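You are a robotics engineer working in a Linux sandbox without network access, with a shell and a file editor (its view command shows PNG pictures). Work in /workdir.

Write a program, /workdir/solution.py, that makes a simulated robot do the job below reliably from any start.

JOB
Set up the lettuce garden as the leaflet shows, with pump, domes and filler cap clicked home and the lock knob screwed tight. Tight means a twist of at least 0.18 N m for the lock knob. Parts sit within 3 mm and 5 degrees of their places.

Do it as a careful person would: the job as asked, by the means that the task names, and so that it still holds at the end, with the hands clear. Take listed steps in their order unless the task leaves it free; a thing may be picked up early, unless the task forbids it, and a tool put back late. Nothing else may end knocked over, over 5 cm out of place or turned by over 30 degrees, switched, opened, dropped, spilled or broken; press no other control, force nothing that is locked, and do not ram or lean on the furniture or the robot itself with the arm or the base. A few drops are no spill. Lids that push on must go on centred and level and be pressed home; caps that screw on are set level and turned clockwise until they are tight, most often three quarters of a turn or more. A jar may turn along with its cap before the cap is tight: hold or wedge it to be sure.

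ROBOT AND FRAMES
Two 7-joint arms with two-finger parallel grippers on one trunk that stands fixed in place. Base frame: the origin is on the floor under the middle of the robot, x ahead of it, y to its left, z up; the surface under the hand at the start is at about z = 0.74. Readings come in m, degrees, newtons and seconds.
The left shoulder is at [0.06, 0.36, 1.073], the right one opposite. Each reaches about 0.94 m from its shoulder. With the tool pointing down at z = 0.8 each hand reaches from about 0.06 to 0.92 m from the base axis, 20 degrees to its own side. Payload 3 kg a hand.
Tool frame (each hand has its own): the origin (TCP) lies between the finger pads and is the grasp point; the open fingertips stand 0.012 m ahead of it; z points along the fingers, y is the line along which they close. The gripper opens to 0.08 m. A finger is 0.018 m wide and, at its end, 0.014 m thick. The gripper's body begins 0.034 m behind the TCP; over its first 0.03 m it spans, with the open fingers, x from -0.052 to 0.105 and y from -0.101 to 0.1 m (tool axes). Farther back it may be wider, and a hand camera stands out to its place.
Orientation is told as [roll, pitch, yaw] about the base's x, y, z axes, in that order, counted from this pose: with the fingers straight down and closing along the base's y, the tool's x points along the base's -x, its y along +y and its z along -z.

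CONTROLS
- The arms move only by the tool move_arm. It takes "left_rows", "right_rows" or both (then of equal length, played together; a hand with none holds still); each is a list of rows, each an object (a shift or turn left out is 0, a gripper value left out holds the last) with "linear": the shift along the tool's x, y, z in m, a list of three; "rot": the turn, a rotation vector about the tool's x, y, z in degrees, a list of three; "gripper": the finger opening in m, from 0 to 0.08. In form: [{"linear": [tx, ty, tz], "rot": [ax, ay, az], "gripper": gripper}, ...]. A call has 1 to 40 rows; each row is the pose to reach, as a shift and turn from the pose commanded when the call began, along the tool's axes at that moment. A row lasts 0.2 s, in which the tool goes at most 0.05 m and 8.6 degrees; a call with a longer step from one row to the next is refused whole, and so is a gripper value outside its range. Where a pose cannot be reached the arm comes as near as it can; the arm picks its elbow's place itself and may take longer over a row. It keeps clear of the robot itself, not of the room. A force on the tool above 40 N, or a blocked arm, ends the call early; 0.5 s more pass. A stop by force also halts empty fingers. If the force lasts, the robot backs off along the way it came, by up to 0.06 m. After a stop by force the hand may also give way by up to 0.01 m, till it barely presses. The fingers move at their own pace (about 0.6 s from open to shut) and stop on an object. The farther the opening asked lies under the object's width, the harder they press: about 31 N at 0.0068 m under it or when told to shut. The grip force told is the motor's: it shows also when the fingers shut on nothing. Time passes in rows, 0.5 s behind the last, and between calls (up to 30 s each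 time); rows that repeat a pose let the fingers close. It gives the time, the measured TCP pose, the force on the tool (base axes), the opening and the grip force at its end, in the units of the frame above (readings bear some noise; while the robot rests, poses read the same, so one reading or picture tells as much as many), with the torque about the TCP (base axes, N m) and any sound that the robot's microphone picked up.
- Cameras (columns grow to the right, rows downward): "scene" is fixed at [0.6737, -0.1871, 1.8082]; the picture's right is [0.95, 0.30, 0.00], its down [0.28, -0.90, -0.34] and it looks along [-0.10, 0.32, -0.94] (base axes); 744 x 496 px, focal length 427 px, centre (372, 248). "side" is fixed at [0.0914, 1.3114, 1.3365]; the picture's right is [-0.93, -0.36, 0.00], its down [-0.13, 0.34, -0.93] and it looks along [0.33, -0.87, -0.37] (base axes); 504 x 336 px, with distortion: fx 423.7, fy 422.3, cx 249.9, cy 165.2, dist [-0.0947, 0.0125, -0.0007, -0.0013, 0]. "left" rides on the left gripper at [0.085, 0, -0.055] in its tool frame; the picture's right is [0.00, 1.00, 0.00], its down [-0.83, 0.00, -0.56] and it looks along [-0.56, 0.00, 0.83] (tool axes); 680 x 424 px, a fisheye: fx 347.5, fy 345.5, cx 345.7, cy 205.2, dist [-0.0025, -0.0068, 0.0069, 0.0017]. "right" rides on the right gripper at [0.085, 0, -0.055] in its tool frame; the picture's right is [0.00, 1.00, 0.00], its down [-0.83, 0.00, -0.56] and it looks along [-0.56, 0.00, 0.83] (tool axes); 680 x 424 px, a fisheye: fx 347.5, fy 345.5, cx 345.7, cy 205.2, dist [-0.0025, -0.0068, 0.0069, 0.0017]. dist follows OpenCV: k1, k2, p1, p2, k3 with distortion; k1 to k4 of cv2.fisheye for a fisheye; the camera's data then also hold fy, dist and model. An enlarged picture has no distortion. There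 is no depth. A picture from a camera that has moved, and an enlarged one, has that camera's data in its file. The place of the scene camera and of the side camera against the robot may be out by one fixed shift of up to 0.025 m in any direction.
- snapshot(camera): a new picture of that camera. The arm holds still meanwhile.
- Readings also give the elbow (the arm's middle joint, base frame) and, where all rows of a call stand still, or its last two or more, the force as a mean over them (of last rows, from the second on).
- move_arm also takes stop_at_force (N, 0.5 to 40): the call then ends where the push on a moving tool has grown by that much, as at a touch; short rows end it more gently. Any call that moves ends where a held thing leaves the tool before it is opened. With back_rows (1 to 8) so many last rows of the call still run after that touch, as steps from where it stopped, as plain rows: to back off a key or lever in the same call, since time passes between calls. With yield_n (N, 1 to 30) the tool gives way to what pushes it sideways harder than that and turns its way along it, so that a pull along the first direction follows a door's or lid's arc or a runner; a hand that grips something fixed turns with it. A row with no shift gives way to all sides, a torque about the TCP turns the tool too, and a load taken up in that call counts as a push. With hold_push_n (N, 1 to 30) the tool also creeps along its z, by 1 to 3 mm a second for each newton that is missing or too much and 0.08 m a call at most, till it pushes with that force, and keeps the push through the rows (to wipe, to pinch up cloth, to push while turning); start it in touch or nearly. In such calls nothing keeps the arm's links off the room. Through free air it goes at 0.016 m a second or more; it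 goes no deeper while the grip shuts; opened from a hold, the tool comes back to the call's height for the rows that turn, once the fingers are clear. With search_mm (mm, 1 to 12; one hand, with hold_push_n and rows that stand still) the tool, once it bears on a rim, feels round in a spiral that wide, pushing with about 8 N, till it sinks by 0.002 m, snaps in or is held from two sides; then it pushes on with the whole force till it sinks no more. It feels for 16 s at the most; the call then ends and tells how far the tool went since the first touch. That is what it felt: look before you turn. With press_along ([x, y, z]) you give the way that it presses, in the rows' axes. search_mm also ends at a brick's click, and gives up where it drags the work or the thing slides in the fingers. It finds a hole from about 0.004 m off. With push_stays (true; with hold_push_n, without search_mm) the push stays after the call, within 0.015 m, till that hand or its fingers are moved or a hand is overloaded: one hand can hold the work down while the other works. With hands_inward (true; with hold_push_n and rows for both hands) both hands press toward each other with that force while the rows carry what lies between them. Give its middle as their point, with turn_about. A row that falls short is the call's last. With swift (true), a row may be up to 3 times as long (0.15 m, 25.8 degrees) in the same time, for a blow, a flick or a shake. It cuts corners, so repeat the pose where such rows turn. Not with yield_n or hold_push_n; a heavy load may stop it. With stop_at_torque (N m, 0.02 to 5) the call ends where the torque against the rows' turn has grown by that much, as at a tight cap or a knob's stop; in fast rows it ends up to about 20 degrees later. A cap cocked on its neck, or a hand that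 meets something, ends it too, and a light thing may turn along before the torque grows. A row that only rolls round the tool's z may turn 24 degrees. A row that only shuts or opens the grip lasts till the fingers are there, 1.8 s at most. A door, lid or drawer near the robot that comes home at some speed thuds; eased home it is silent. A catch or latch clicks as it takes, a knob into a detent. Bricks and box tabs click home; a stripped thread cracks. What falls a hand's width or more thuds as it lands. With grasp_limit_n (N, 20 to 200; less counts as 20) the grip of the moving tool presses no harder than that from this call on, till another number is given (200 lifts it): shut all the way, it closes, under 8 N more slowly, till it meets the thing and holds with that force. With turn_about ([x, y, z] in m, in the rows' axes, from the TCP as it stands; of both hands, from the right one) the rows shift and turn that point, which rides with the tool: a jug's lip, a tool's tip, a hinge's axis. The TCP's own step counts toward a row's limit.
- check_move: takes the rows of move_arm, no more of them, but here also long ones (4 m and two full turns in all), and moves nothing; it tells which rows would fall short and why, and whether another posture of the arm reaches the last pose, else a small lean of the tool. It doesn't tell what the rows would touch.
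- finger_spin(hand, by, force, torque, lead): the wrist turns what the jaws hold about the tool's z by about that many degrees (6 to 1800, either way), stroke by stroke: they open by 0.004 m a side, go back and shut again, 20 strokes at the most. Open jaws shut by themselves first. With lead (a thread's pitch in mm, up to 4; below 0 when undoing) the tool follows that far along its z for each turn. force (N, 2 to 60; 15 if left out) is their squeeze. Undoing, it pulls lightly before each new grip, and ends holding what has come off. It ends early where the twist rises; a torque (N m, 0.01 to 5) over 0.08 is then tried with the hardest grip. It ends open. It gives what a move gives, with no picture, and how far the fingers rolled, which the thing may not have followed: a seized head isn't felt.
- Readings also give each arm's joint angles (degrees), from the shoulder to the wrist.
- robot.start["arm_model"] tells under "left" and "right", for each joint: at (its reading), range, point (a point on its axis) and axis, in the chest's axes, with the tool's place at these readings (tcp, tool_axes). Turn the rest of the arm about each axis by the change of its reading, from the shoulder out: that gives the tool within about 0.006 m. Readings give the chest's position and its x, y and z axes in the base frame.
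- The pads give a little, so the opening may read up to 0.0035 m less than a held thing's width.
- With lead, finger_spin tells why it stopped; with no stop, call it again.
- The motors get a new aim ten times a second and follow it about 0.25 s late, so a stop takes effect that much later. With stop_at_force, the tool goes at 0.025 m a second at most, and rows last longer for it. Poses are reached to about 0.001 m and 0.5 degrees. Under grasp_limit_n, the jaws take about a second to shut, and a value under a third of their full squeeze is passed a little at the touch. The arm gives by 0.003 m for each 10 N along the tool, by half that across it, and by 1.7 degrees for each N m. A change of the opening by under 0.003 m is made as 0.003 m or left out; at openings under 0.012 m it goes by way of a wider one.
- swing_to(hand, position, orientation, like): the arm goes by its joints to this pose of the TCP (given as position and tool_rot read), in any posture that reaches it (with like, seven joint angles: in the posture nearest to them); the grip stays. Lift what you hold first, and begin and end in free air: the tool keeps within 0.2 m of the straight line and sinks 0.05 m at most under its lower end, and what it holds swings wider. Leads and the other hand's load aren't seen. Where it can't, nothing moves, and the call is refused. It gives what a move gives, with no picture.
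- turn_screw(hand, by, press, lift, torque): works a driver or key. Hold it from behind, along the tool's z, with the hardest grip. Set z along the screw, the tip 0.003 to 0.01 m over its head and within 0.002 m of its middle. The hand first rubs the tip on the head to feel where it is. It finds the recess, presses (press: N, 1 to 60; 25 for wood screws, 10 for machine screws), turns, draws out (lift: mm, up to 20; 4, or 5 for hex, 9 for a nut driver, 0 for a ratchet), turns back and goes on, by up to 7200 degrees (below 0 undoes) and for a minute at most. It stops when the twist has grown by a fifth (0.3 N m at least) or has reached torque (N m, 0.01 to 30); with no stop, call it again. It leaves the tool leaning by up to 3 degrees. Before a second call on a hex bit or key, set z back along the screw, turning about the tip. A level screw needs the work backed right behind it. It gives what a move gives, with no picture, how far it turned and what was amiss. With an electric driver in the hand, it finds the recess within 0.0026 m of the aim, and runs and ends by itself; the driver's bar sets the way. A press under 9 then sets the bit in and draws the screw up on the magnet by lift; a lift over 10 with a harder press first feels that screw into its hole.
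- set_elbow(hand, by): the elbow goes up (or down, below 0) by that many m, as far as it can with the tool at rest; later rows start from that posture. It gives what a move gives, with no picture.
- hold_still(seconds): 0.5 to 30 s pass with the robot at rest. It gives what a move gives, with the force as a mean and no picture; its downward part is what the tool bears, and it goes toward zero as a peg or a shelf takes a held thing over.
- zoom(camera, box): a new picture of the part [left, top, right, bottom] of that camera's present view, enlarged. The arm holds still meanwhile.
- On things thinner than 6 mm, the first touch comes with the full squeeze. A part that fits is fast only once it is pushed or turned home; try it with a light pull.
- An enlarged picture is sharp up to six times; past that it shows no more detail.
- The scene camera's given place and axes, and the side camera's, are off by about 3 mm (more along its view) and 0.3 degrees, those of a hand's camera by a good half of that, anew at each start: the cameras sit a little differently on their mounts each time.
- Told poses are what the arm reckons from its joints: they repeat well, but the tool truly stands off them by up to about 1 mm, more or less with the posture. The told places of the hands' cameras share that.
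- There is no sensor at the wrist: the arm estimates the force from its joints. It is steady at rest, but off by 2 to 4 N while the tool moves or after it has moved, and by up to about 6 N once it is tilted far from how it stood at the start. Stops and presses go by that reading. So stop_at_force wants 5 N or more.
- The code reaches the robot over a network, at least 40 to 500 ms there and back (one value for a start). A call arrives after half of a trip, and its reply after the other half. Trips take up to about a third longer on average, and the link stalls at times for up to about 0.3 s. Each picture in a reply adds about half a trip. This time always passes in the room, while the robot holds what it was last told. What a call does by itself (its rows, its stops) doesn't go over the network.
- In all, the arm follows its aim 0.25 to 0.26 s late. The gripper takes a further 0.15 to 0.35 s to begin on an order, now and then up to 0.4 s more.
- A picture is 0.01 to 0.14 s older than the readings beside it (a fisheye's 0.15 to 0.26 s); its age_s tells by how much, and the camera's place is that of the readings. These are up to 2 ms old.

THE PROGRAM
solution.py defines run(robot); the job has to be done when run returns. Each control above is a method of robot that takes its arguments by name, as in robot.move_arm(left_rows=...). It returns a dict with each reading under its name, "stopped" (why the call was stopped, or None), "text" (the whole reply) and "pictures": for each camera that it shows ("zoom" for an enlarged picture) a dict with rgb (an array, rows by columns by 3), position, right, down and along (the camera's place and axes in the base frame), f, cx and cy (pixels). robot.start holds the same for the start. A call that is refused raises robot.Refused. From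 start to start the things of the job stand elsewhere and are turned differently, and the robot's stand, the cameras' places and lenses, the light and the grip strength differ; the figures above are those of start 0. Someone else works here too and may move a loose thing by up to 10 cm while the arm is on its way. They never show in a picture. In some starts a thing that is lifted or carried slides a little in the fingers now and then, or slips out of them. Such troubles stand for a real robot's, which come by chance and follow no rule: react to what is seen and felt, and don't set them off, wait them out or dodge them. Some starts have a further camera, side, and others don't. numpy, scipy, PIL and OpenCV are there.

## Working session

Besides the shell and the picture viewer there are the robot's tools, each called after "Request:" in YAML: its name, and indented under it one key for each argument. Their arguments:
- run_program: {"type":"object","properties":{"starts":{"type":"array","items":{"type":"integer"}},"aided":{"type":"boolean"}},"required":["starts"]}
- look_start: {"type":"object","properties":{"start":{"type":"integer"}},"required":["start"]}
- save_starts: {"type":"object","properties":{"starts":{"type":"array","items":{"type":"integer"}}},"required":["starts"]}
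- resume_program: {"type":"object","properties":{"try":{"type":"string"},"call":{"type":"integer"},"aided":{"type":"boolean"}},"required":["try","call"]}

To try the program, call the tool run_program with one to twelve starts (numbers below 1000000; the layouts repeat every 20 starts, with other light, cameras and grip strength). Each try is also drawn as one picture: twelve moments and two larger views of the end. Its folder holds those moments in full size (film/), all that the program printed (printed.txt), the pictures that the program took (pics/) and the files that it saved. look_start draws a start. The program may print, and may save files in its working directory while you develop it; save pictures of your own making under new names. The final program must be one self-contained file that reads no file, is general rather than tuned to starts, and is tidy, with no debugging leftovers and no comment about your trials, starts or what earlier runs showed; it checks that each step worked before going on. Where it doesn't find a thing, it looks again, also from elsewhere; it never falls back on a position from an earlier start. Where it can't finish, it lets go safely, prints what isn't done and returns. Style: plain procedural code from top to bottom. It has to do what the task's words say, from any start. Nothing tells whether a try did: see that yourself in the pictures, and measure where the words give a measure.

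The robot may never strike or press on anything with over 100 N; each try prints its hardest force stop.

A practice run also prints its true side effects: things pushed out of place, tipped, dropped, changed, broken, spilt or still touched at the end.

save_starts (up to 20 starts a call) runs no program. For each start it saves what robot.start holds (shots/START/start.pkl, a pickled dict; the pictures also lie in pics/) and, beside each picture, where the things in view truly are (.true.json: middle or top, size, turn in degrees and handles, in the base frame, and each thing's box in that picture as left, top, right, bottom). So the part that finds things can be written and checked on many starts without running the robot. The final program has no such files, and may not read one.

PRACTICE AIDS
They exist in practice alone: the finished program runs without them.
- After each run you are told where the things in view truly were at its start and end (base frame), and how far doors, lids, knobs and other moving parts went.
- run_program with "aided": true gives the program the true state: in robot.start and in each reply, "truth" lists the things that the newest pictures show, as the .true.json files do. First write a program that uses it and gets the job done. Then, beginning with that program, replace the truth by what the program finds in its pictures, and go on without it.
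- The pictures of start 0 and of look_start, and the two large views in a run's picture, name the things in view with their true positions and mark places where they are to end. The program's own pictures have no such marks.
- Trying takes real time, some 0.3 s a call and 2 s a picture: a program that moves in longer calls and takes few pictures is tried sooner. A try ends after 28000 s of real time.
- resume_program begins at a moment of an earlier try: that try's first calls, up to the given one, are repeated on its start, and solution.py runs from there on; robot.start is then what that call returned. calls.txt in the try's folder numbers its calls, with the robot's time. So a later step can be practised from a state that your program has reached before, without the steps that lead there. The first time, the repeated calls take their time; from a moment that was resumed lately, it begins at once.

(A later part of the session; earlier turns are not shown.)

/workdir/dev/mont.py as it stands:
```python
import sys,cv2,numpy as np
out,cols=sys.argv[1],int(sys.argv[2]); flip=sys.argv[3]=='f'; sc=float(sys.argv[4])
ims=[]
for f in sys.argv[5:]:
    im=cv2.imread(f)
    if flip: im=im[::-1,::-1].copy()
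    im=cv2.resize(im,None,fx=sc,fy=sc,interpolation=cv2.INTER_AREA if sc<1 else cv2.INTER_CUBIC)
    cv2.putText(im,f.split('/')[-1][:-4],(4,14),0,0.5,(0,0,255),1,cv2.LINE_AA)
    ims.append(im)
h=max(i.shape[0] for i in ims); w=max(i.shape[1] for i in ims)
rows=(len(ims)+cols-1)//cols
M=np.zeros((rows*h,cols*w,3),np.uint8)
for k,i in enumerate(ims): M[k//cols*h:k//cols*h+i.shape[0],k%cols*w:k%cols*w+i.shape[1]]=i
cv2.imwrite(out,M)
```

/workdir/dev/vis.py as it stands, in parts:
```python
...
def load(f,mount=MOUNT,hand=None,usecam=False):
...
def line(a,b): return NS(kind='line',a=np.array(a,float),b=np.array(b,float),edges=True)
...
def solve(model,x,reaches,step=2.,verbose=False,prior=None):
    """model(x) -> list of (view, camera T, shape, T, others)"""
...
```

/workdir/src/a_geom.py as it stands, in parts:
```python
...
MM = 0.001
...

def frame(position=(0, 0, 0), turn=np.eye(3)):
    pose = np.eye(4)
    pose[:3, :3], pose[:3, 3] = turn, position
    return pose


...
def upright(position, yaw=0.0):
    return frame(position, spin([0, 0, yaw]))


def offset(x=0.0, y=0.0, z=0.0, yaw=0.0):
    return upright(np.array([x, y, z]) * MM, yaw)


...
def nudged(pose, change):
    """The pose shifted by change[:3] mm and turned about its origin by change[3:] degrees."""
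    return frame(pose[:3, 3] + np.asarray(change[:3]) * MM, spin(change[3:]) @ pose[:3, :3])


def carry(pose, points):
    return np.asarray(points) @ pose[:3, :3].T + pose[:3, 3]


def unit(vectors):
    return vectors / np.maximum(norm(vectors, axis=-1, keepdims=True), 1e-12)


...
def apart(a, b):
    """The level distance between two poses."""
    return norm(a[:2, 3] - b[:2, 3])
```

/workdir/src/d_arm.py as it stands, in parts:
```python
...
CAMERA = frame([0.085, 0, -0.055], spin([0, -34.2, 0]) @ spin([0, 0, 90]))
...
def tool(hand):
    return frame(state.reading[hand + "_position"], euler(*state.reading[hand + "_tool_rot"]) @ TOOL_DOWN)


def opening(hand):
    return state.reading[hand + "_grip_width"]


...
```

```bash
cd /workdir; head -12 runs/011_start1/calls.txt | cut -c1-260; ls runs/011_start1/film; python3 dev/mont.py /tmp/m.png 2 n 1 $(ls runs/011_start1/film/* | head -4)
```

```text
1 1.8 s move_arm
2 3.3 s move_arm
3 5.3 s move_arm
4 8.7 s move_arm
5 10.8 s move_arm
6 12.0 s hold_still
7 12.0 s zoom
8 14.2 s move_arm
9 15.4 s hold_still
10 15.4 s zoom
11 18.1 s move_arm
12 19.2 s hold_still
00_0s.png
01_5s.png
02_5s.png
03_11s.png
04_18s.png
05_18s.png
06_26s.png
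07_26s.png
08_31s.png
09_38s.png
10_38s.png
11_43s.png
```

View /tmp/m.png

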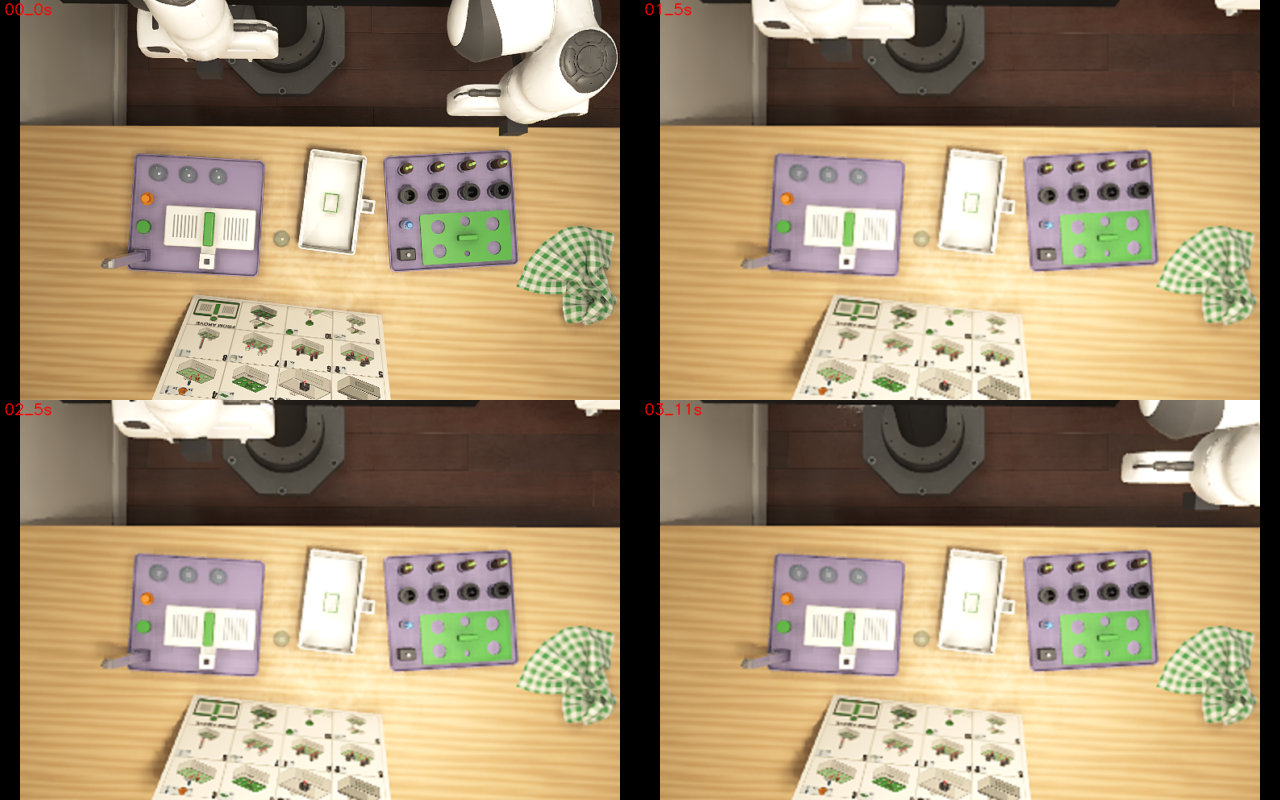

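```bash
cd /workdir; python3 dev/mont.py /tmp/m.png 3 f 0.75 runs/011_start0/*gripper.jpg; python3 dev/mont.py /tmp/m2.png 3 n 0.7 runs/011_start0/film/0[2-3]* runs/011_start0/film/0[89]* start0/pics/000_side.png shots/1/pics/000_scene.png
```

```text
(no output)
```

View /tmp/m.png

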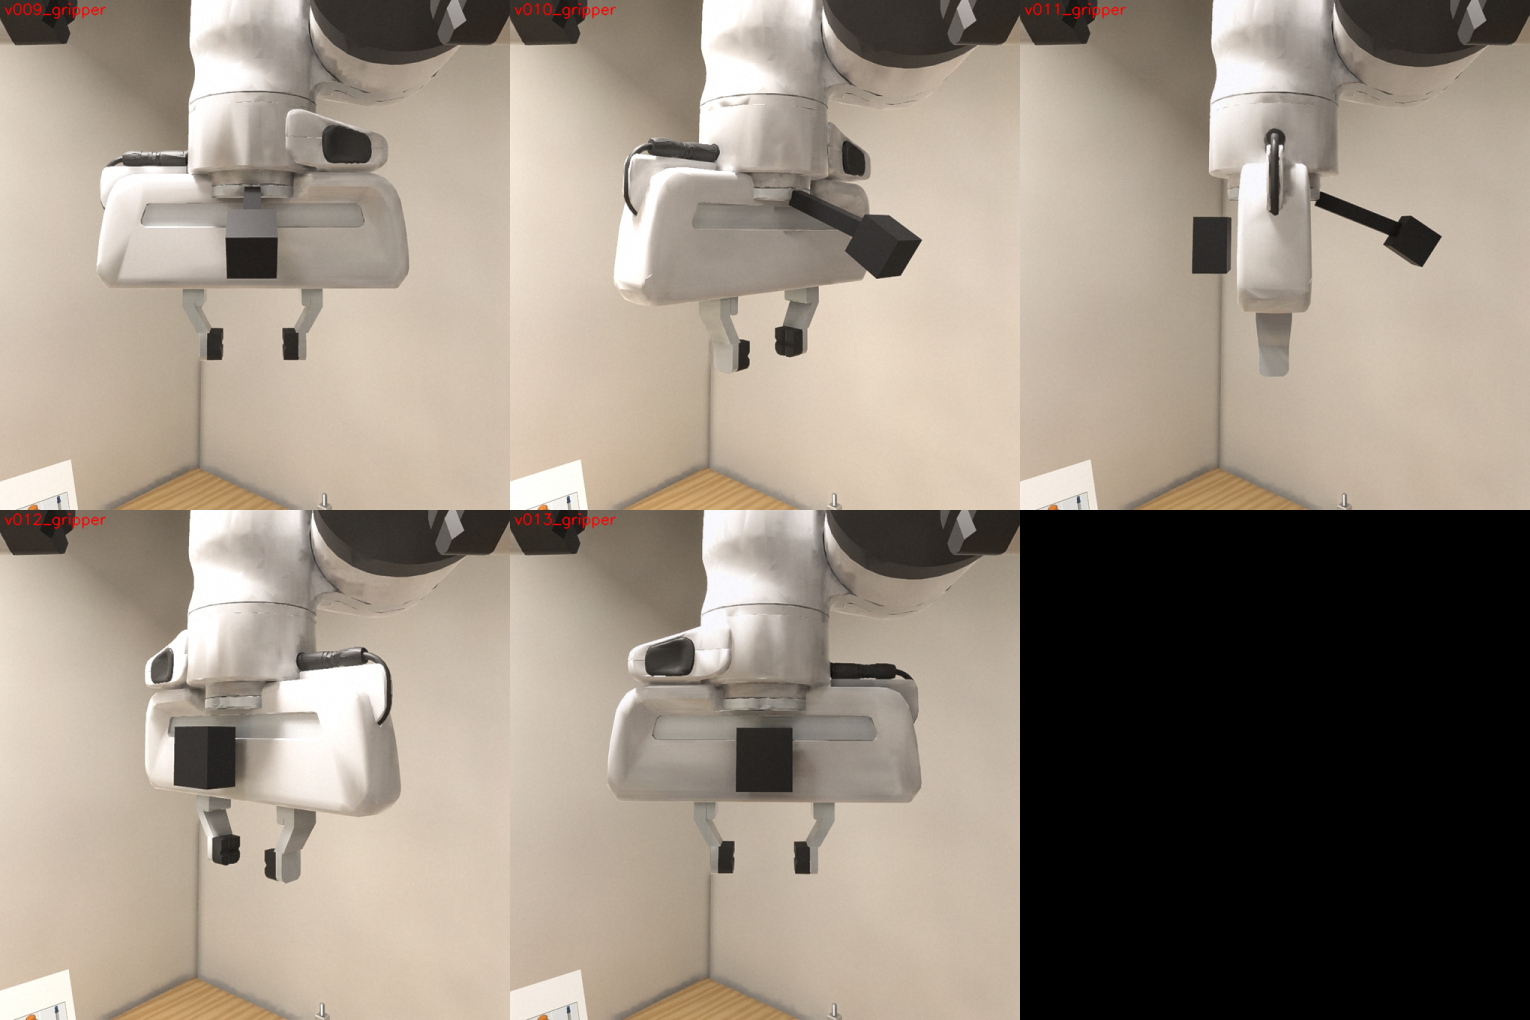

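View /tmp/m2.png

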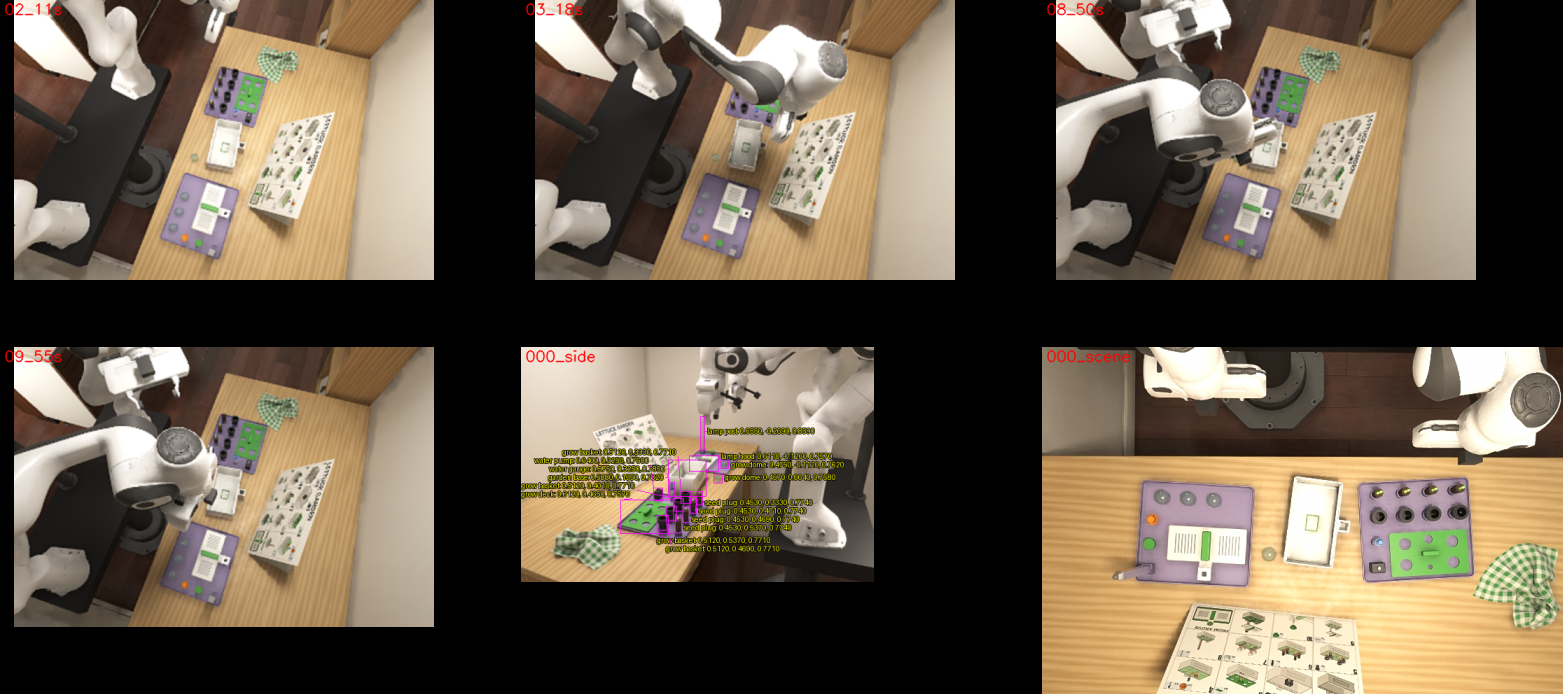

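```bash
cd /workdir; cat > dev/dv.py <<'E'
"""dev helpers: loads the src modules"""
import glob, pickle, sys, os, time
for _f in sorted(glob.glob('/workdir/src/[a-z]_*.py')): exec(compile(open(_f).read(), _f, 'exec'))
np.set_printoptions(precision=2, suppress=True, linewidth=190)
def lv(f, mount=None):
    f = f.rsplit('.', 1)[0] if f[-4] == '.' else f
    v = NS(**pickle.load(open(f + '.pkl', 'rb'))); v.rgb = cv2.imread(f + '.jpg')[..., ::-1].copy()
    if mount is not None: v.camera = v.tool @ mount
    return v
def oldv(f, mount):
    d = pickle.load(open(f, 'rb')); pic = d['pic']; L = d['last']
    hand = min(('left', 'right'), key=lambda h: norm(np.array(L[h + '_position']) - pic['position']))
    Rc = Rotation.from_matrix(np.array([pic['right'], pic['down'], pic['along']]).T).as_matrix()
    t = frame(L[hand + '_position'], Rc @ CAMERA[:3, :3].T)
    return NS(hand=hand, tool=t, camera=t @ mount[hand], opening=L[hand + '_grip_width'], rgb=pic['rgb'], f=pic['f'], centre=np.array([pic['cx'], pic['cy']]), name=f)
def proj(v, P):
    q = carry(inv(v.camera), P); return q[..., :2] / q[..., 2:] * v.f + v.centre
def rectify(v, O, ex, ey, xr, yr, k=8, grid=5, gamma=0.7):
    xs = np.arange(xr[0], xr[1], 1 / k); ys = np.arange(yr[1], yr[0], -1 / k)
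    P = np.array(O) + (xs[None, :, None] * np.array(ex) + ys[:, None, None] * np.array(ey)) * MM
    uv = proj(v, P).astype(np.float32)
    im = cv2.remap(((v.rgb[..., ::-1] / 255.) ** gamma * 255).astype(np.uint8), uv[..., 0], uv[..., 1], cv2.INTER_CUBIC)
    ov = im.copy()
    for x in range(int(np.ceil(xr[0] / grid)) * grid, xr[1], grid):
        u = int((x - xr[0]) * k); cv2.line(ov, (u, 0), (u, 9999), (0, 255, 255) if x else (0, 0, 255), 1)
        if x % (2 * grid) == 0: cv2.putText(im, str(x), (u + 1, 12), 0, .4, (0, 0, 255), 1, cv2.LINE_AA)
    for y in range(int(np.ceil(yr[0] / grid)) * grid, yr[1], grid):
        u = int((yr[1] - y) * k); cv2.line(ov, (0, u), (9999, u), (0, 255, 255) if y else (0, 0, 255), 1)
        if y % (2 * grid) == 0: cv2.putText(im, str(y), (0, u - 1), 0, .4, (0, 0, 255), 1, cv2.LINE_AA)
    return cv2.addWeighted(im, .75, ov, .25, 0)
def sheet(ims, cols, f='/tmp/m.png', sc=1):
    ims = [cv2.resize(i, None, fx=sc, fy=sc, interpolation=cv2.INTER_AREA) for i in ims]
    h = max(i.shape[0] for i in ims); w = max(i.shape[1] for i in ims)
    M = np.zeros(((len(ims) + cols - 1) // cols * h, cols * w, 3), np.uint8)
    for k, i in enumerate(ims): M[k // cols * h:k // cols * h + i.shape[0], k % cols * w:k % cols * w + i.shape[1]] = i
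    cv2.imwrite(f, M)
def label(im, s):
    cv2.putText(im, s, (4, 22), 0, .7, (0, 0, 255), 2, cv2.LINE_AA); return im
E
cat > /tmp/h.py <<'E'
exec(open('/workdir/dev/dv.py').read())
ims=[]
for n,ax in ((11,0),(13,1)):
    v=lv(f'runs/011_start0/v0{n}_gripper'); T=pickle.load(open(f'runs/011_start0/rt{n}.pkl','rb'))
    ims.append(rectify(v,T[:3,3],T[:3,ax],-T[:3,2],(-120,120),(-20,210),k=3,grid=10,gamma=1))
sheet(ims,2)
E
python3 /tmp/h.py
```

```text
(no output)
```

View /tmp/m.png

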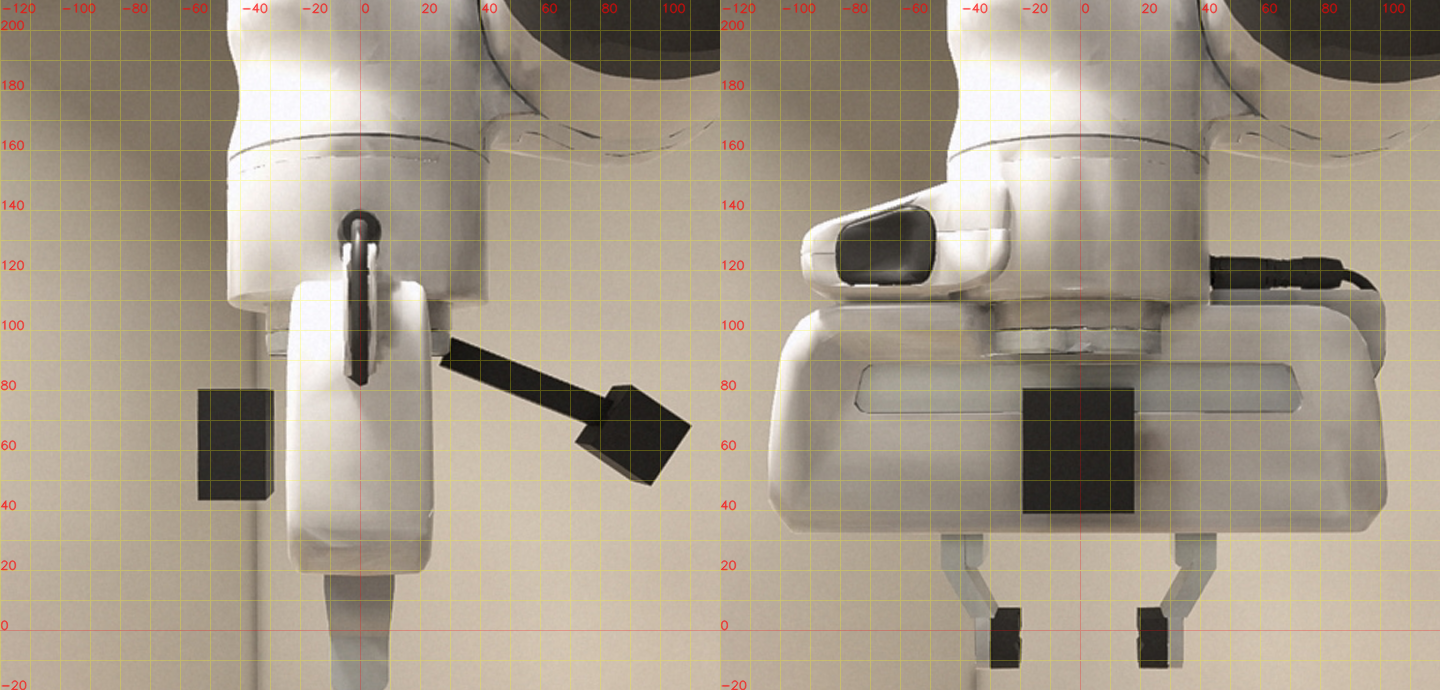

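```bash
cd /workdir; python3 dev/mont.py /tmp/m.png 4 f 0.56 runs/011_start15/*survey.jpg runs/011_start1/*survey.jpg
```

```text
(no output)
```

View /tmp/m.png

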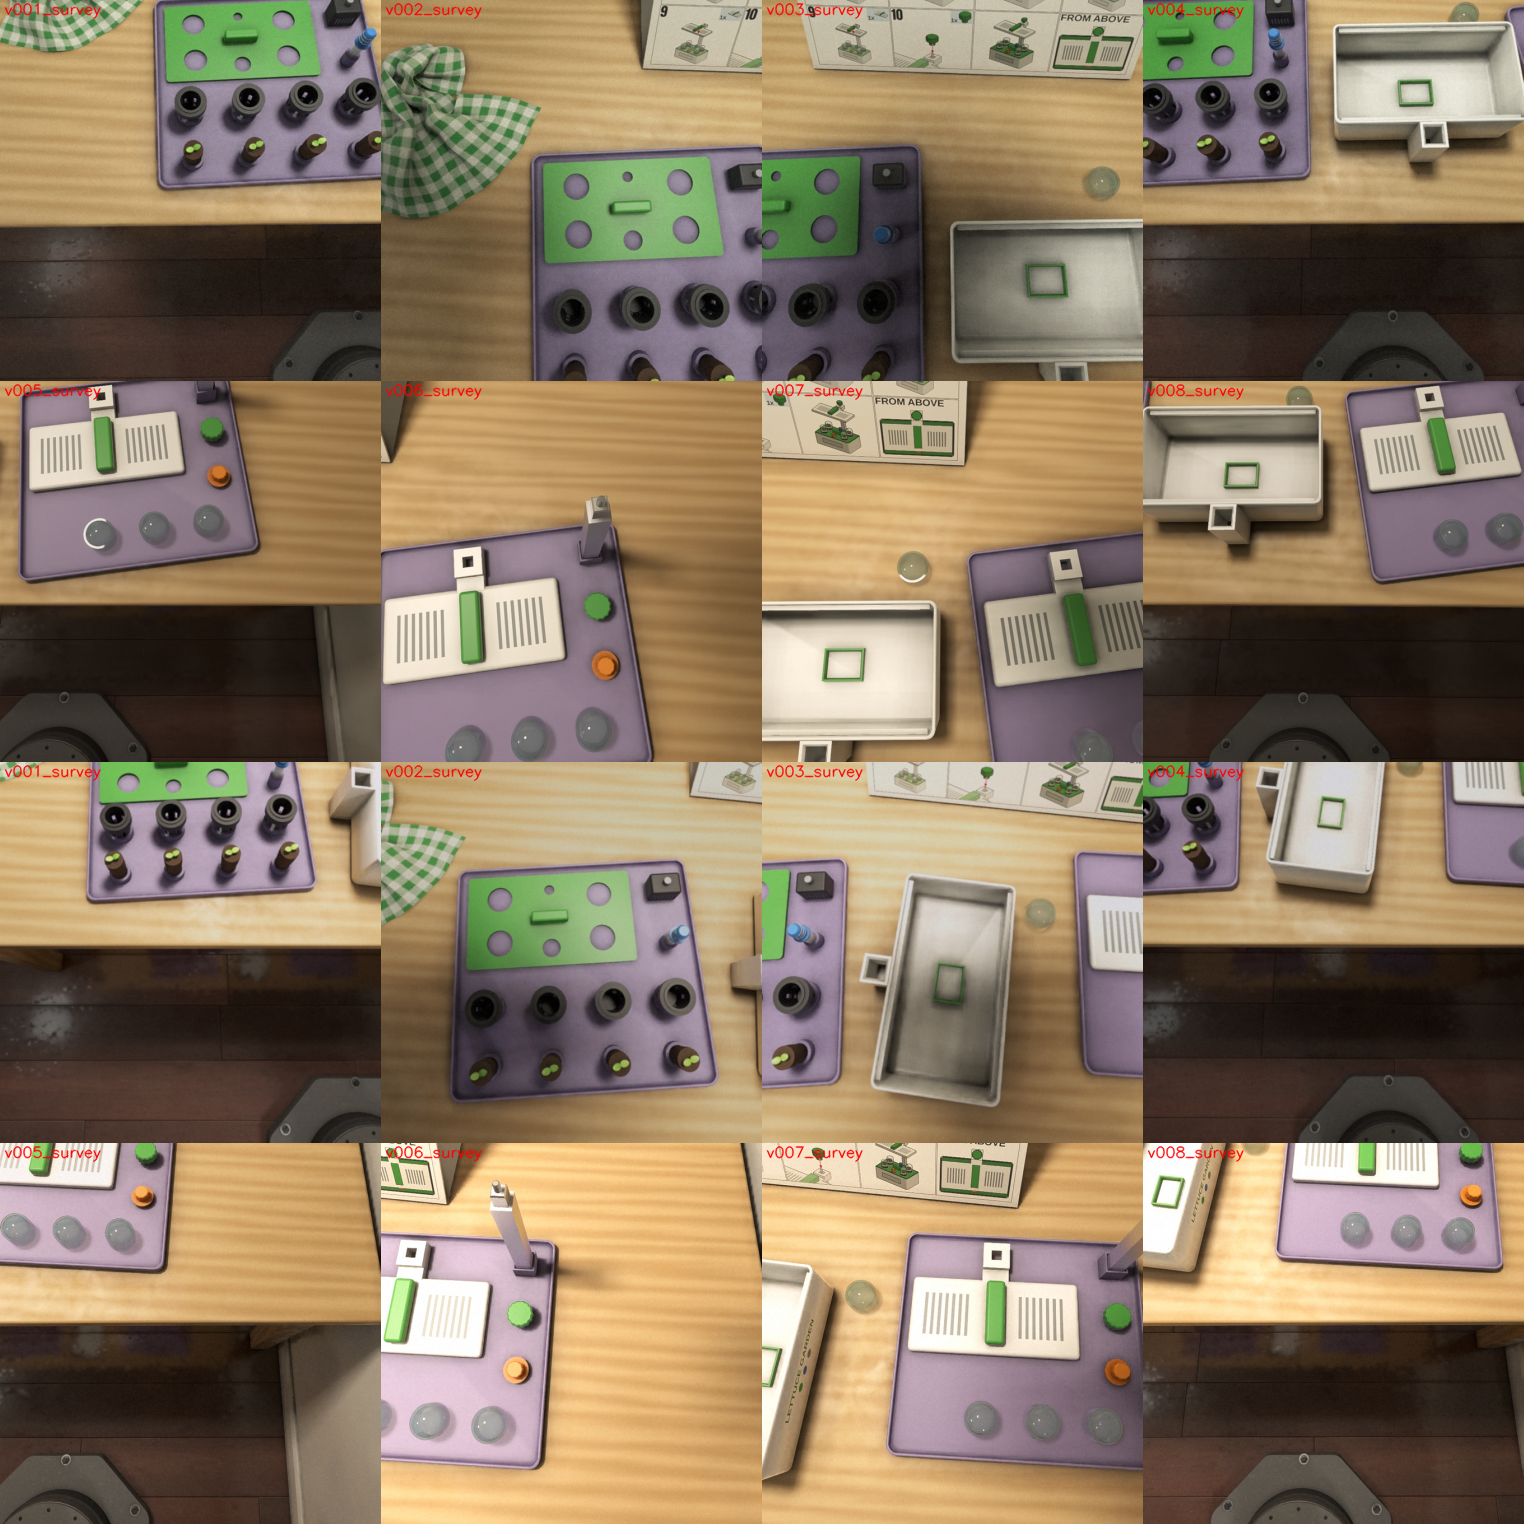

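```bash
cd /workdir; cat > src/b_parts.py <<'E'

# ---------------------------------------------------------------- shapes

def box(low, high, fillet=0.0, trim=1.0, cut=False, drawn=True):
    return NS(form="box", low=np.array(low, float), high=np.array(high, float), fillet=fillet, trim=trim,
              cut=cut, drawn=drawn)


def block(half_x, half_y, bottom, top, x=0.0, y=0.0, **options):
    return box([x - half_x, y - half_y, bottom], [x + half_x, y + half_y, top], **options)


def lathe(profile, rings, x=0.0, y=0.0, cut=False, clear=False):
    """A round body from (radius, height) pairs; rings are the pairs that show as an edge."""
    return NS(form="lathe", profile=np.array(profile, float), rings=rings, at=np.array([x, y, 0.0]), cut=cut,
              clear=clear, drawn=True)


def bore(radius, bottom, top, x=0.0, y=0.0, rings=(1, 2)):
    return lathe([(radius, bottom - 2), (radius, bottom), (radius, top), (radius, top + 2)], rings, x, y, cut=True)


def line(start, end):
    return NS(form="line", start=np.array(start, float), end=np.array(end, float), drawn=True)


def rectangle(half_x, half_y, z, x=0.0, y=0.0, trim=1.0):
    return ([line([x - half_x + trim, y + s * half_y, z], [x + half_x - trim, y + s * half_y, z]) for s in (-1, 1)]
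            + [line([x + s * half_x, y - half_y + trim, z], [x + s * half_x, y + half_y - trim, z]) for s in (-1, 1)])


BASKET_HOLES = [(-62, -27), (-62, 27), (62, -27), (62, 27)]
CAP_HOLE, GAUGE_HOLE, SOCKET = (0, -36), (0, 36), (0, 74.2)

SHAPES = {
    "base": [block(105, 60, 0, 85, fillet=1, trim=7), block(102, 57, 4, 95, cut=True, drawn=False),
             block(14.1, 14.1, 0, 85, *SOCKET), block(9.3, 9.3, 25, 95, *SOCKET, cut=True, drawn=False),
             *rectangle(11.2, 11.2, 85.2, *SOCKET), *rectangle(102, 57, 85, trim=7),
             block(21.5, 16.5, 3, 13), block(18.4, 13.4, 4, 20, cut=True, drawn=False)],
    "deck": [block(101.5, 56.5, -6, 0, trim=6), *[bore(15.4, -6, 0, *hole) for hole in BASKET_HOLES],
             bore(6.12, -6, 0, *GAUGE_HOLE), bore(10.8, -6, 0, *CAP_HOLE), block(22, 6, 0, 20, drawn=False)],
    "pump": [block(18, 13, 0, 38, fillet=2.9), lathe([(4, 38), (4, 48)], [1])],
    "cap": [lathe([(8.6, 0), (10.3, 2), (10.3, 7), (14.5, 7.01), (14.5, 10), (8, 10.01), (8, 24)], [0, 3, 4, 6])],
    "gauge": [lathe([(5.8, 0), (5.8, 55), (9.5, 55.01), (9.5, 58.3), (7, 58.31), (7, 80.3), (5, 83.3)], [0, 2, 3])],
    "basket": [lathe([(11.9, 0), (15, 40), (19, 40.01), (19, 52), (15, 52.01), (15, 55)], [0, 2, 3, 5]),
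               bore(12.1, 20, 55, rings=[2])],
    "plug": [lathe([(7.3, 0), (8.6, 3), (11.4, 60)], [0, 2])],
    "dome": [lathe([(18.15, 0), (18.15, 23.7), (17.2, 27.5), (14.8, 31), (11, 33.8), (6, 35.5), (0.1, 36)], [0], clear=True)],
    "post": [block(9, 9, 2, 200), block(6, 6, 200, 218.5), lathe([(3, 218.5), (3, 230.5)], [1])],
    "hood": [block(100, 44, 0, 10, 0, -74.2, fillet=2, trim=4), block(11, 37, 8, 27, 0, -71.5, fillet=3),
             block(16, 16, 0, 20), block(6.25, 6.25, -2, 25, cut=True, drawn=False), *rectangle(6.25, 6.25, 20.2),
             block(16, 9, 2, 10, 0, -25, drawn=False)],
    "knob": [lathe([(7.3, 0), (7.3, 12), (14.8, 12.01), (14.8, 26)], [0, 2, 3])],
}


def depth_in(shape, points):
    """How deep points lie inside a shape; below zero outside it."""
    depth = np.full(points.shape[:-1], -1000.0)
    for piece in shape:
        if piece.form == "box":
            over = np.abs(points - (piece.low + piece.high) / 2) - (piece.high - piece.low) / 2 + piece.fillet
            inside = piece.fillet - norm(np.maximum(over, 0), axis=-1) - np.minimum(over.max(-1), 0)
        elif piece.form == "lathe" and not piece.clear:
            radii, heights = piece.profile.T
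            z = points[..., 2]
            inside = np.interp(z, heights, radii) - norm(points[..., :2] - piece.at[:2], axis=-1)
            inside = np.minimum(inside, np.minimum(z - heights[0], heights[-1] - z))
        else:
            continue
        depth = np.minimum(depth, -inside) if piece.cut else np.maximum(depth, inside)
    return depth


def stretch(start, end, step, trim=0.0):
    length = norm(end - start)
    count = max(2, int((length - 2 * trim) / step))
    shares = (trim + (length - 2 * trim) * (np.arange(count) + 0.5) / count) / length
    return start + shares[:, None] * (end - start), np.tile((end - start) / length, (count, 1))


def box_outline(piece, eye, step):
    corners = (piece.low + piece.fillet, piece.high - piece.fillet)
    for axis in range(3):
        across = [(axis + 1) % 3, (axis + 2) % 3]
        for sides in ((0, 0), (0, 1), (1, 0), (1, 1)):
            start, end = corners[0].copy(), corners[1].copy()
            start[across] = end[across] = [corners[side][k] for side, k in zip(sides, across)]
            if norm(end - start) < 2 * piece.trim + 2:
                continue
            points, ways = stretch(start, end, step, piece.trim)
            if not piece.fillet:
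                yield points, ways
                continue
            for sign in (1, -1):
                outward = sign * unit(np.cross(ways, eye - points))
                grazed = (outward[:, across] * (np.array(sides) - 0.5) >= 0).all(1)
                yield (points + outward * piece.fillet)[grazed], ways[grazed]


def lathe_outline(piece, eye, step):
    for radius, z in piece.profile[list(piece.rings)]:
        angles = np.linspace(0, 2 * np.pi, max(12, int(6.28 * radius / step)), endpoint=False)
        cos, sin = np.cos(angles), np.sin(angles)
        yield piece.at + np.c_[radius * cos, radius * sin, z + 0 * cos], np.c_[-sin, cos, 0 * cos]
    eye = eye - piece.at
    for start, end in zip(piece.profile[:-1], piece.profile[1:]):
        if piece.cut or end[1] - start[1] < 0.3:
            continue
        points, ways = stretch(start, end, step)
        cos = (points[:, 0] - (points[:, 1] - eye[2]) * ways[:, 0] / ways[:, 1]) / max(norm(eye[:2]), 1e-6)
        points, ways, cos = points[abs(cos) < 1], ways[abs(cos) < 1], cos[abs(cos) < 1]
        for sign in (1, -1):
            angles = np.arctan2(eye[1], eye[0]) + sign * np.arccos(cos)
            outward = np.c_[np.cos(angles), np.sin(angles)]
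            yield piece.at + np.c_[points[:, :1] * outward, points[:, 1]], np.c_[ways[:, :1] * outward, ways[:, 1]]


def outline(shape, eye, step):
    """Points on the edges and silhouettes of a shape as seen from eye, with their directions."""
    runs = []
    for piece in shape:
        if piece.form == "line":
            runs.append(stretch(piece.start, piece.end, step))
        elif piece.drawn:
            runs += (box_outline if piece.form == "box" else lathe_outline)(piece, eye, step)
    return np.vstack([points for points, _ in runs]), np.vstack([ways for _, ways in runs])


def fingers(width):
    half = width / MM / 2
    return [piece for side in (-1, 1) for piece in (block(9.5, 7, -7, 12, 0, side * (half + 7)),
                                                    block(11, 9, -34, -7, 0, side * (half + 17)))]


HAND_BODY = [block(24, 102, -150, -34), box([0, -20, -100], [106, 20, -36]), box([-52, -18, -100], [0, 18, -38]),
             block(46, 46, -280, -100)]

E
cat > src/c_fit.py <<'E'

# ---------------------------------------------------------------- seeing

SIGHT_STEPS = np.r_[1:10:1.0, 10:60:2.5, 60:140:5.0]


def project(view, points, camera=None):
    seen = carry(inv(view.camera if camera is None else camera), points)
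    return seen[..., :2] / seen[..., 2:] * view.f + view.centre


def in_picture(view, pixels, margin=6):
    return ((pixels > margin) & (pixels < np.array(view.rgb.shape[1::-1]) - 1 - margin)).all(-1)


def pixels_per_mm(view, point):
    return view.f * MM / norm(point - view.camera[:3, 3])


def shrunk(view, scale):
    """The picture at a smaller scale, in tones that make edges in shadow as strong as lit ones."""
    small = cv2.resize(view.rgb.astype(np.float32), None, fx=scale, fy=scale, interpolation=cv2.INTER_AREA)
    return 100 * np.log(small + 25)


def sample(image, pixels):
    flat = pixels.reshape(-1, pixels.shape[-2], 2).astype(np.float32)
    values = cv2.remap(image, flat[..., 0], flat[..., 1], cv2.INTER_LINEAR, borderMode=cv2.BORDER_REPLICATE)
    return values.reshape(pixels.shape[:-1] + image.shape[2:])


def unhidden(view, points, hiding):
    """Which of the points no (shape, pose, margin) in hiding covers in this view."""
    clear = np.ones(len(points), bool)
    toward = unit(view.camera[:3, 3] - points)
    for shape, pose, margin in hiding:
        sight = points[clear, None] + toward[clear, None] * SIGHT_STEPS[:, None] * MM
        clear[clear] = depth_in(shape, carry(inv(pose), sight) / MM).max(1) < margin
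    return clear


def visible_outline(view, shape, pose, step, others=()):
    """The outline that this view can show, in the shape's own axes and in metres."""
    points, ways = outline(shape, carry(inv(pose), view.camera[:3, 3]) / MM, step)
    placed = carry(pose, points * MM)
    shown = abs((unit(view.camera[:3, 3] - placed) * (ways @ pose[:3, :3].T)).sum(1)) < 0.97
    shown[shown] = unhidden(view, placed[shown], [(shape, pose, 0.12)] + [(s, p, -0.6) for s, p in others])
    return points[shown] * MM, ways[shown]


def edge_maps(view, scale):
    """For eight directions, how clearly an edge runs that way at each pixel."""
    tones = cv2.GaussianBlur(shrunk(view, scale), (0, 0), 0.7)
    across, down = (cv2.Sobel(tones, -1, 1 - k, k) / 8 for k in (0, 1))
    angles = np.arange(8) * np.pi / 8
    slopes = np.array([norm(down * np.cos(a) - across * np.sin(a), axis=2) for a in angles], np.float32)
    slopes = np.maximum(slopes - np.roll(slopes, 4, axis=0), 0)
    return np.array([cv2.GaussianBlur(s / (s + 4), (0, 0), 0.8) for s in slopes])


def support(view, maps, points, ways, pose, shifts):
    """How well edges bear out an outline at each of many shifts of its pose, from 0 to 1."""
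    if len(points) < 8:
        return np.zeros(len(shifts))
    placed = carry(pose, points)
    tangents = project(view, placed + ways @ pose[:3, :3].T * 1e-4) - project(view, placed)
    directions = np.round(np.arctan2(tangents[:, 1], tangents[:, 0]) / (np.pi / 8)).astype(int) % 8
    pixels = project(view, placed + shifts[:, None])
    inside = in_picture(view, pixels, 2)
    cells = ((pixels * inside[..., None] + 0.5) * maps.shape[2] / view.rgb.shape[1]).astype(int)
    found = maps[directions, cells[..., 1], cells[..., 0]] * inside
    return found.sum(1) / np.maximum(inside.sum(1), 0.8 * len(points))


def nearest_edges(view, points, ways, reach):
    """Looks across an outline for edges, reach pixels each way: their places, normals and strengths."""
    if not hasattr(view, "tones"):
        view.tones = cv2.GaussianBlur(shrunk(view, 1), (0, 0), 0.9)
    pixels = project(view, points)
    tangents = unit(project(view, points + ways * 1e-4) - pixels)
    normals = tangents[:, ::-1] * [-1, 1]
    steps = np.arange(-reach - 2, reach + 3)
    profiles = np.mean([sample(view.tones, (pixels + tangents * k)[:, None] + normals[:, None] * steps[:, None])
                        for k in (-4, -2, 0, 2, 4)], axis=0)
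    slopes = norm(profiles[:, 2:] - profiles[:, :-2], axis=2) / 2
    before, slope, after, steps = slopes[:, :-2], slopes[:, 1:-1], slopes[:, 2:], steps[2:-2]
    merit = (slope >= before) * (slope > after) * slope / (slope + 5) * np.exp(-(steps / reach) ** 2)
    best = (np.arange(len(points)), merit.argmax(1))
    bend = np.minimum(before[best] - 2 * slope[best] + after[best], -1e-6)
    shifts = steps[best[1]] + np.clip((before[best] - after[best]) / bend / 2, -0.5, 0.5)
    return pixels + normals * shifts[:, None], normals, (merit[best] > 0) * slope[best] ** 2 / (slope[best] ** 2 + 4)


def fit(views, shape, pose, leeway, others=(), reaches=(3, 2, 1.2, 0.7, 0.5), mount_leeway=(1e-4,) * 6):
    """Fits a shape's pose, and if asked the camera's mount, to the edges in the views.

    leeway tells how far the pose may be off, in mm and degrees. The result's quality is the share
    of the visible outline that lies on an edge.
    """
    mounts = [inv(view.tool) @ view.camera for view in views]
    prior = np.diag(np.r_[leeway, mount_leeway] ** -2.0)
    change, quality = np.zeros(12), 0.0
    for reach in reaches:
        placed, misses, slopes, weights, bands = nudged(pose, change[:6]), [], [], [], []
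        for view, mount in zip(views, mounts):
            view.camera = view.tool @ nudged(mount, change[6:])
            scale = pixels_per_mm(view, placed[:3, 3])
            points, ways = visible_outline(view, shape, placed, max(0.8, 5 / scale),
                                           [*others, (fingers(view.opening), view.tool)])
            inside = in_picture(view, project(view, carry(placed, points)))
            if inside.sum() < 8:
                continue
            points, ways, band = points[inside], ways[inside], max(3, round(reach * scale))
            edges, normals, strengths = nearest_edges(view, carry(placed, points), ways @ placed[:3, :3].T, band)
            tried = np.array([((project(view, carry(nudged(pose, x[:6]), points), view.tool @ nudged(mount, x[6:]))
                                - edges) * normals).sum(1) for x in change + np.vstack([np.zeros(12), np.eye(12) / 100])])
            misses.append(tried[0])
            slopes.append((tried[1:] - tried[0]).T * 100)
            weights.append(strengths)
            bands.append(np.full(len(points), max(0.8, band / 3.5)))
        if not misses:
            break
        misses, slopes, weights, bands = map(np.concatenate, (misses, slopes, weights, bands))
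        step = np.zeros(12)
        for _ in range(8):
            trust = weights / (1 + ((misses + slopes @ step) / bands) ** 2) ** 2
            step = -np.linalg.solve(slopes.T @ (slopes * trust[:, None]) + prior,
                                    slopes.T @ (trust * misses) + prior @ change)
        change += step
        quality = np.mean(weights * (abs(misses + slopes @ step) < 1.5 * bands))
    return NS(pose=nudged(pose, change[:6]), mount=nudged(mounts[0], change[6:]), quality=quality)

E
cat >> dev/dv.py <<'E'
def draw(v, items, im=None, col=(0, 0, 255), step=None):
    im = ((v.rgb[..., ::-1] / 255.) ** .75 * 255).astype(np.uint8).copy() if im is None else im
    for shape, T, others in items:
        P, D = visible_outline(v, shape, T, step or max(.5, 6 / pixels_per_mm(v, T[:3, 3])), [*others, (fingers(v.opening), v.tool)])
        for p in project(v, carry(T, P)):
            if abs(p).max() < 5000: cv2.circle(im, (int(p[0] * 16), int(p[1] * 16)), 14, col, -1, cv2.LINE_AA, 4)
    return im
def truth_pose(t):
    n = t['name'].split()[-1]; c = np.array(t['centre']); T = upright([c[0], c[1], t['foot_top_z'][0]], t['yaw'])
    return n, T @ {'base': offset(0, -14.1), 'deck': offset(0, 0, 6), 'hood': offset(0, 51.2)}.get(n, np.eye(4))
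def truth_all(tr):
    out = [truth_pose(t) for t in tr]
    H = [p for n, p in out if n == 'hood'][0]
    out += [('cap', H @ offset(143, -129)), ('knob', H @ offset(143, -67.5)), ('dome', H @ offset(54, -187)), ('dome', H @ offset(120, -187))]
    ds = [p for n, p in out if n == 'dome']
    if min(apart(p, H @ offset(-12, -187)) for p in ds) > 0.01: out.append(('dome', H @ offset(-12, -187)))
    res = []
    for n, p in out:
        if not any(n == m and apart(p, q) < 0.01 for m, q in res): res.append((n, p))
    return res
E
cat > /tmp/h.py <<'E'
exec(open('/workdir/dev/dv.py').read())
run='runs/011_start1'
tr=truth_all(pickle.load(open(run+'/truth.pkl','rb')))
ims=[]
for k in (2,3,6,7):
    v=lv(f'{run}/v00{k}_survey'); items=[]
    for n,T in tr:
        if in_picture(v,project(v,T[:3,3])):
            t=time.time(); r=fit([v],SHAPES[n],T,[3,3,.3,.01,.01,2]); items.append((SHAPES[n],r.pose,()))
            print(k,n,(r.pose-T)[:3,3]*1000,round(r.quality,2),round(time.time()-t,2))
    ims.append(draw(v,items))
sheet(ims,2)
E
python3 /tmp/h.py
```

```text
2 deck [-1.92  0.22 -0.86] 0.94 0.11
2 gauge [-0.69 -1.52 -0.  ] 0.59 0.01
2 basket [-1.84  0.15 -0.09] 0.84 0.02
2 plug [-0.98 -0.75 -0.  ] 0.54 0.01
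2 basket [-1.84  0.7  -0.08] 0.84 0.02
2 plug [-0.75  0.14 -0.  ] 0.64 0.01
2 basket [-2.05 -0.11 -0.07] 0.81 0.02
2 plug [-1.27  1.17 -0.  ] 0.6 0.01
2 basket [-2.12  0.26 -0.07] 0.68 0.02
2 plug [-1.84  1.23 -0.02] 0.76 0.01
2 pump [-2.33  0.72 -0.03] 0.94 0.02
3 base [ 1.06  0.47 -0.35] 0.75 0.1
3 gauge [-1.75  0.14 -0.01] 0.7 0.01
3 basket [-2.14 -0.65 -0.08] 0.75 0.02
3 plug [-1.67 -0.48 -0.02] 0.81 0.01
3 pump [-2.25 -0.36 -0.04] 0.98 0.02
3 dome [ 0.69 -1.32  0.01] 0.39 0.01
6 post [ 1.91 -1.3  -0.04] 0.84 0.04
6 hood [ 0.42 -1.34 -0.12] 0.49 0.06
6 cap [ 0.97 -0.03 -0.03] 0.98 0.01
6 knob [ 1.03 -0.31 -0.01] 0.74 0.01
6 dome [ 1.37 -0.86  0.  ] 0.72 0.01
6 dome [ 1.09 -0.86 -0.  ] 0.55 0.01
7 post [-1.06  3.22 -0.04] 0.79 0.04
7 hood [ 0.83 -1.35 -0.15] 0.62 0.06
7 dome [-0.25 -0.83 -0.01] 0.37 0.01
7 dome [ 0.13  0.15 -0.  ] 0.35 0.01
7 cap [ 1.43  0.57 -0.02] 0.84 0.01
7 knob [ 1.58  0.68 -0.03] 0.76 0.01
7 dome [ 2.08 -0.01  0.01] 0.55 0.01
7 dome [ 1.58 -0.44 -0.  ] 0.42 0.01
```

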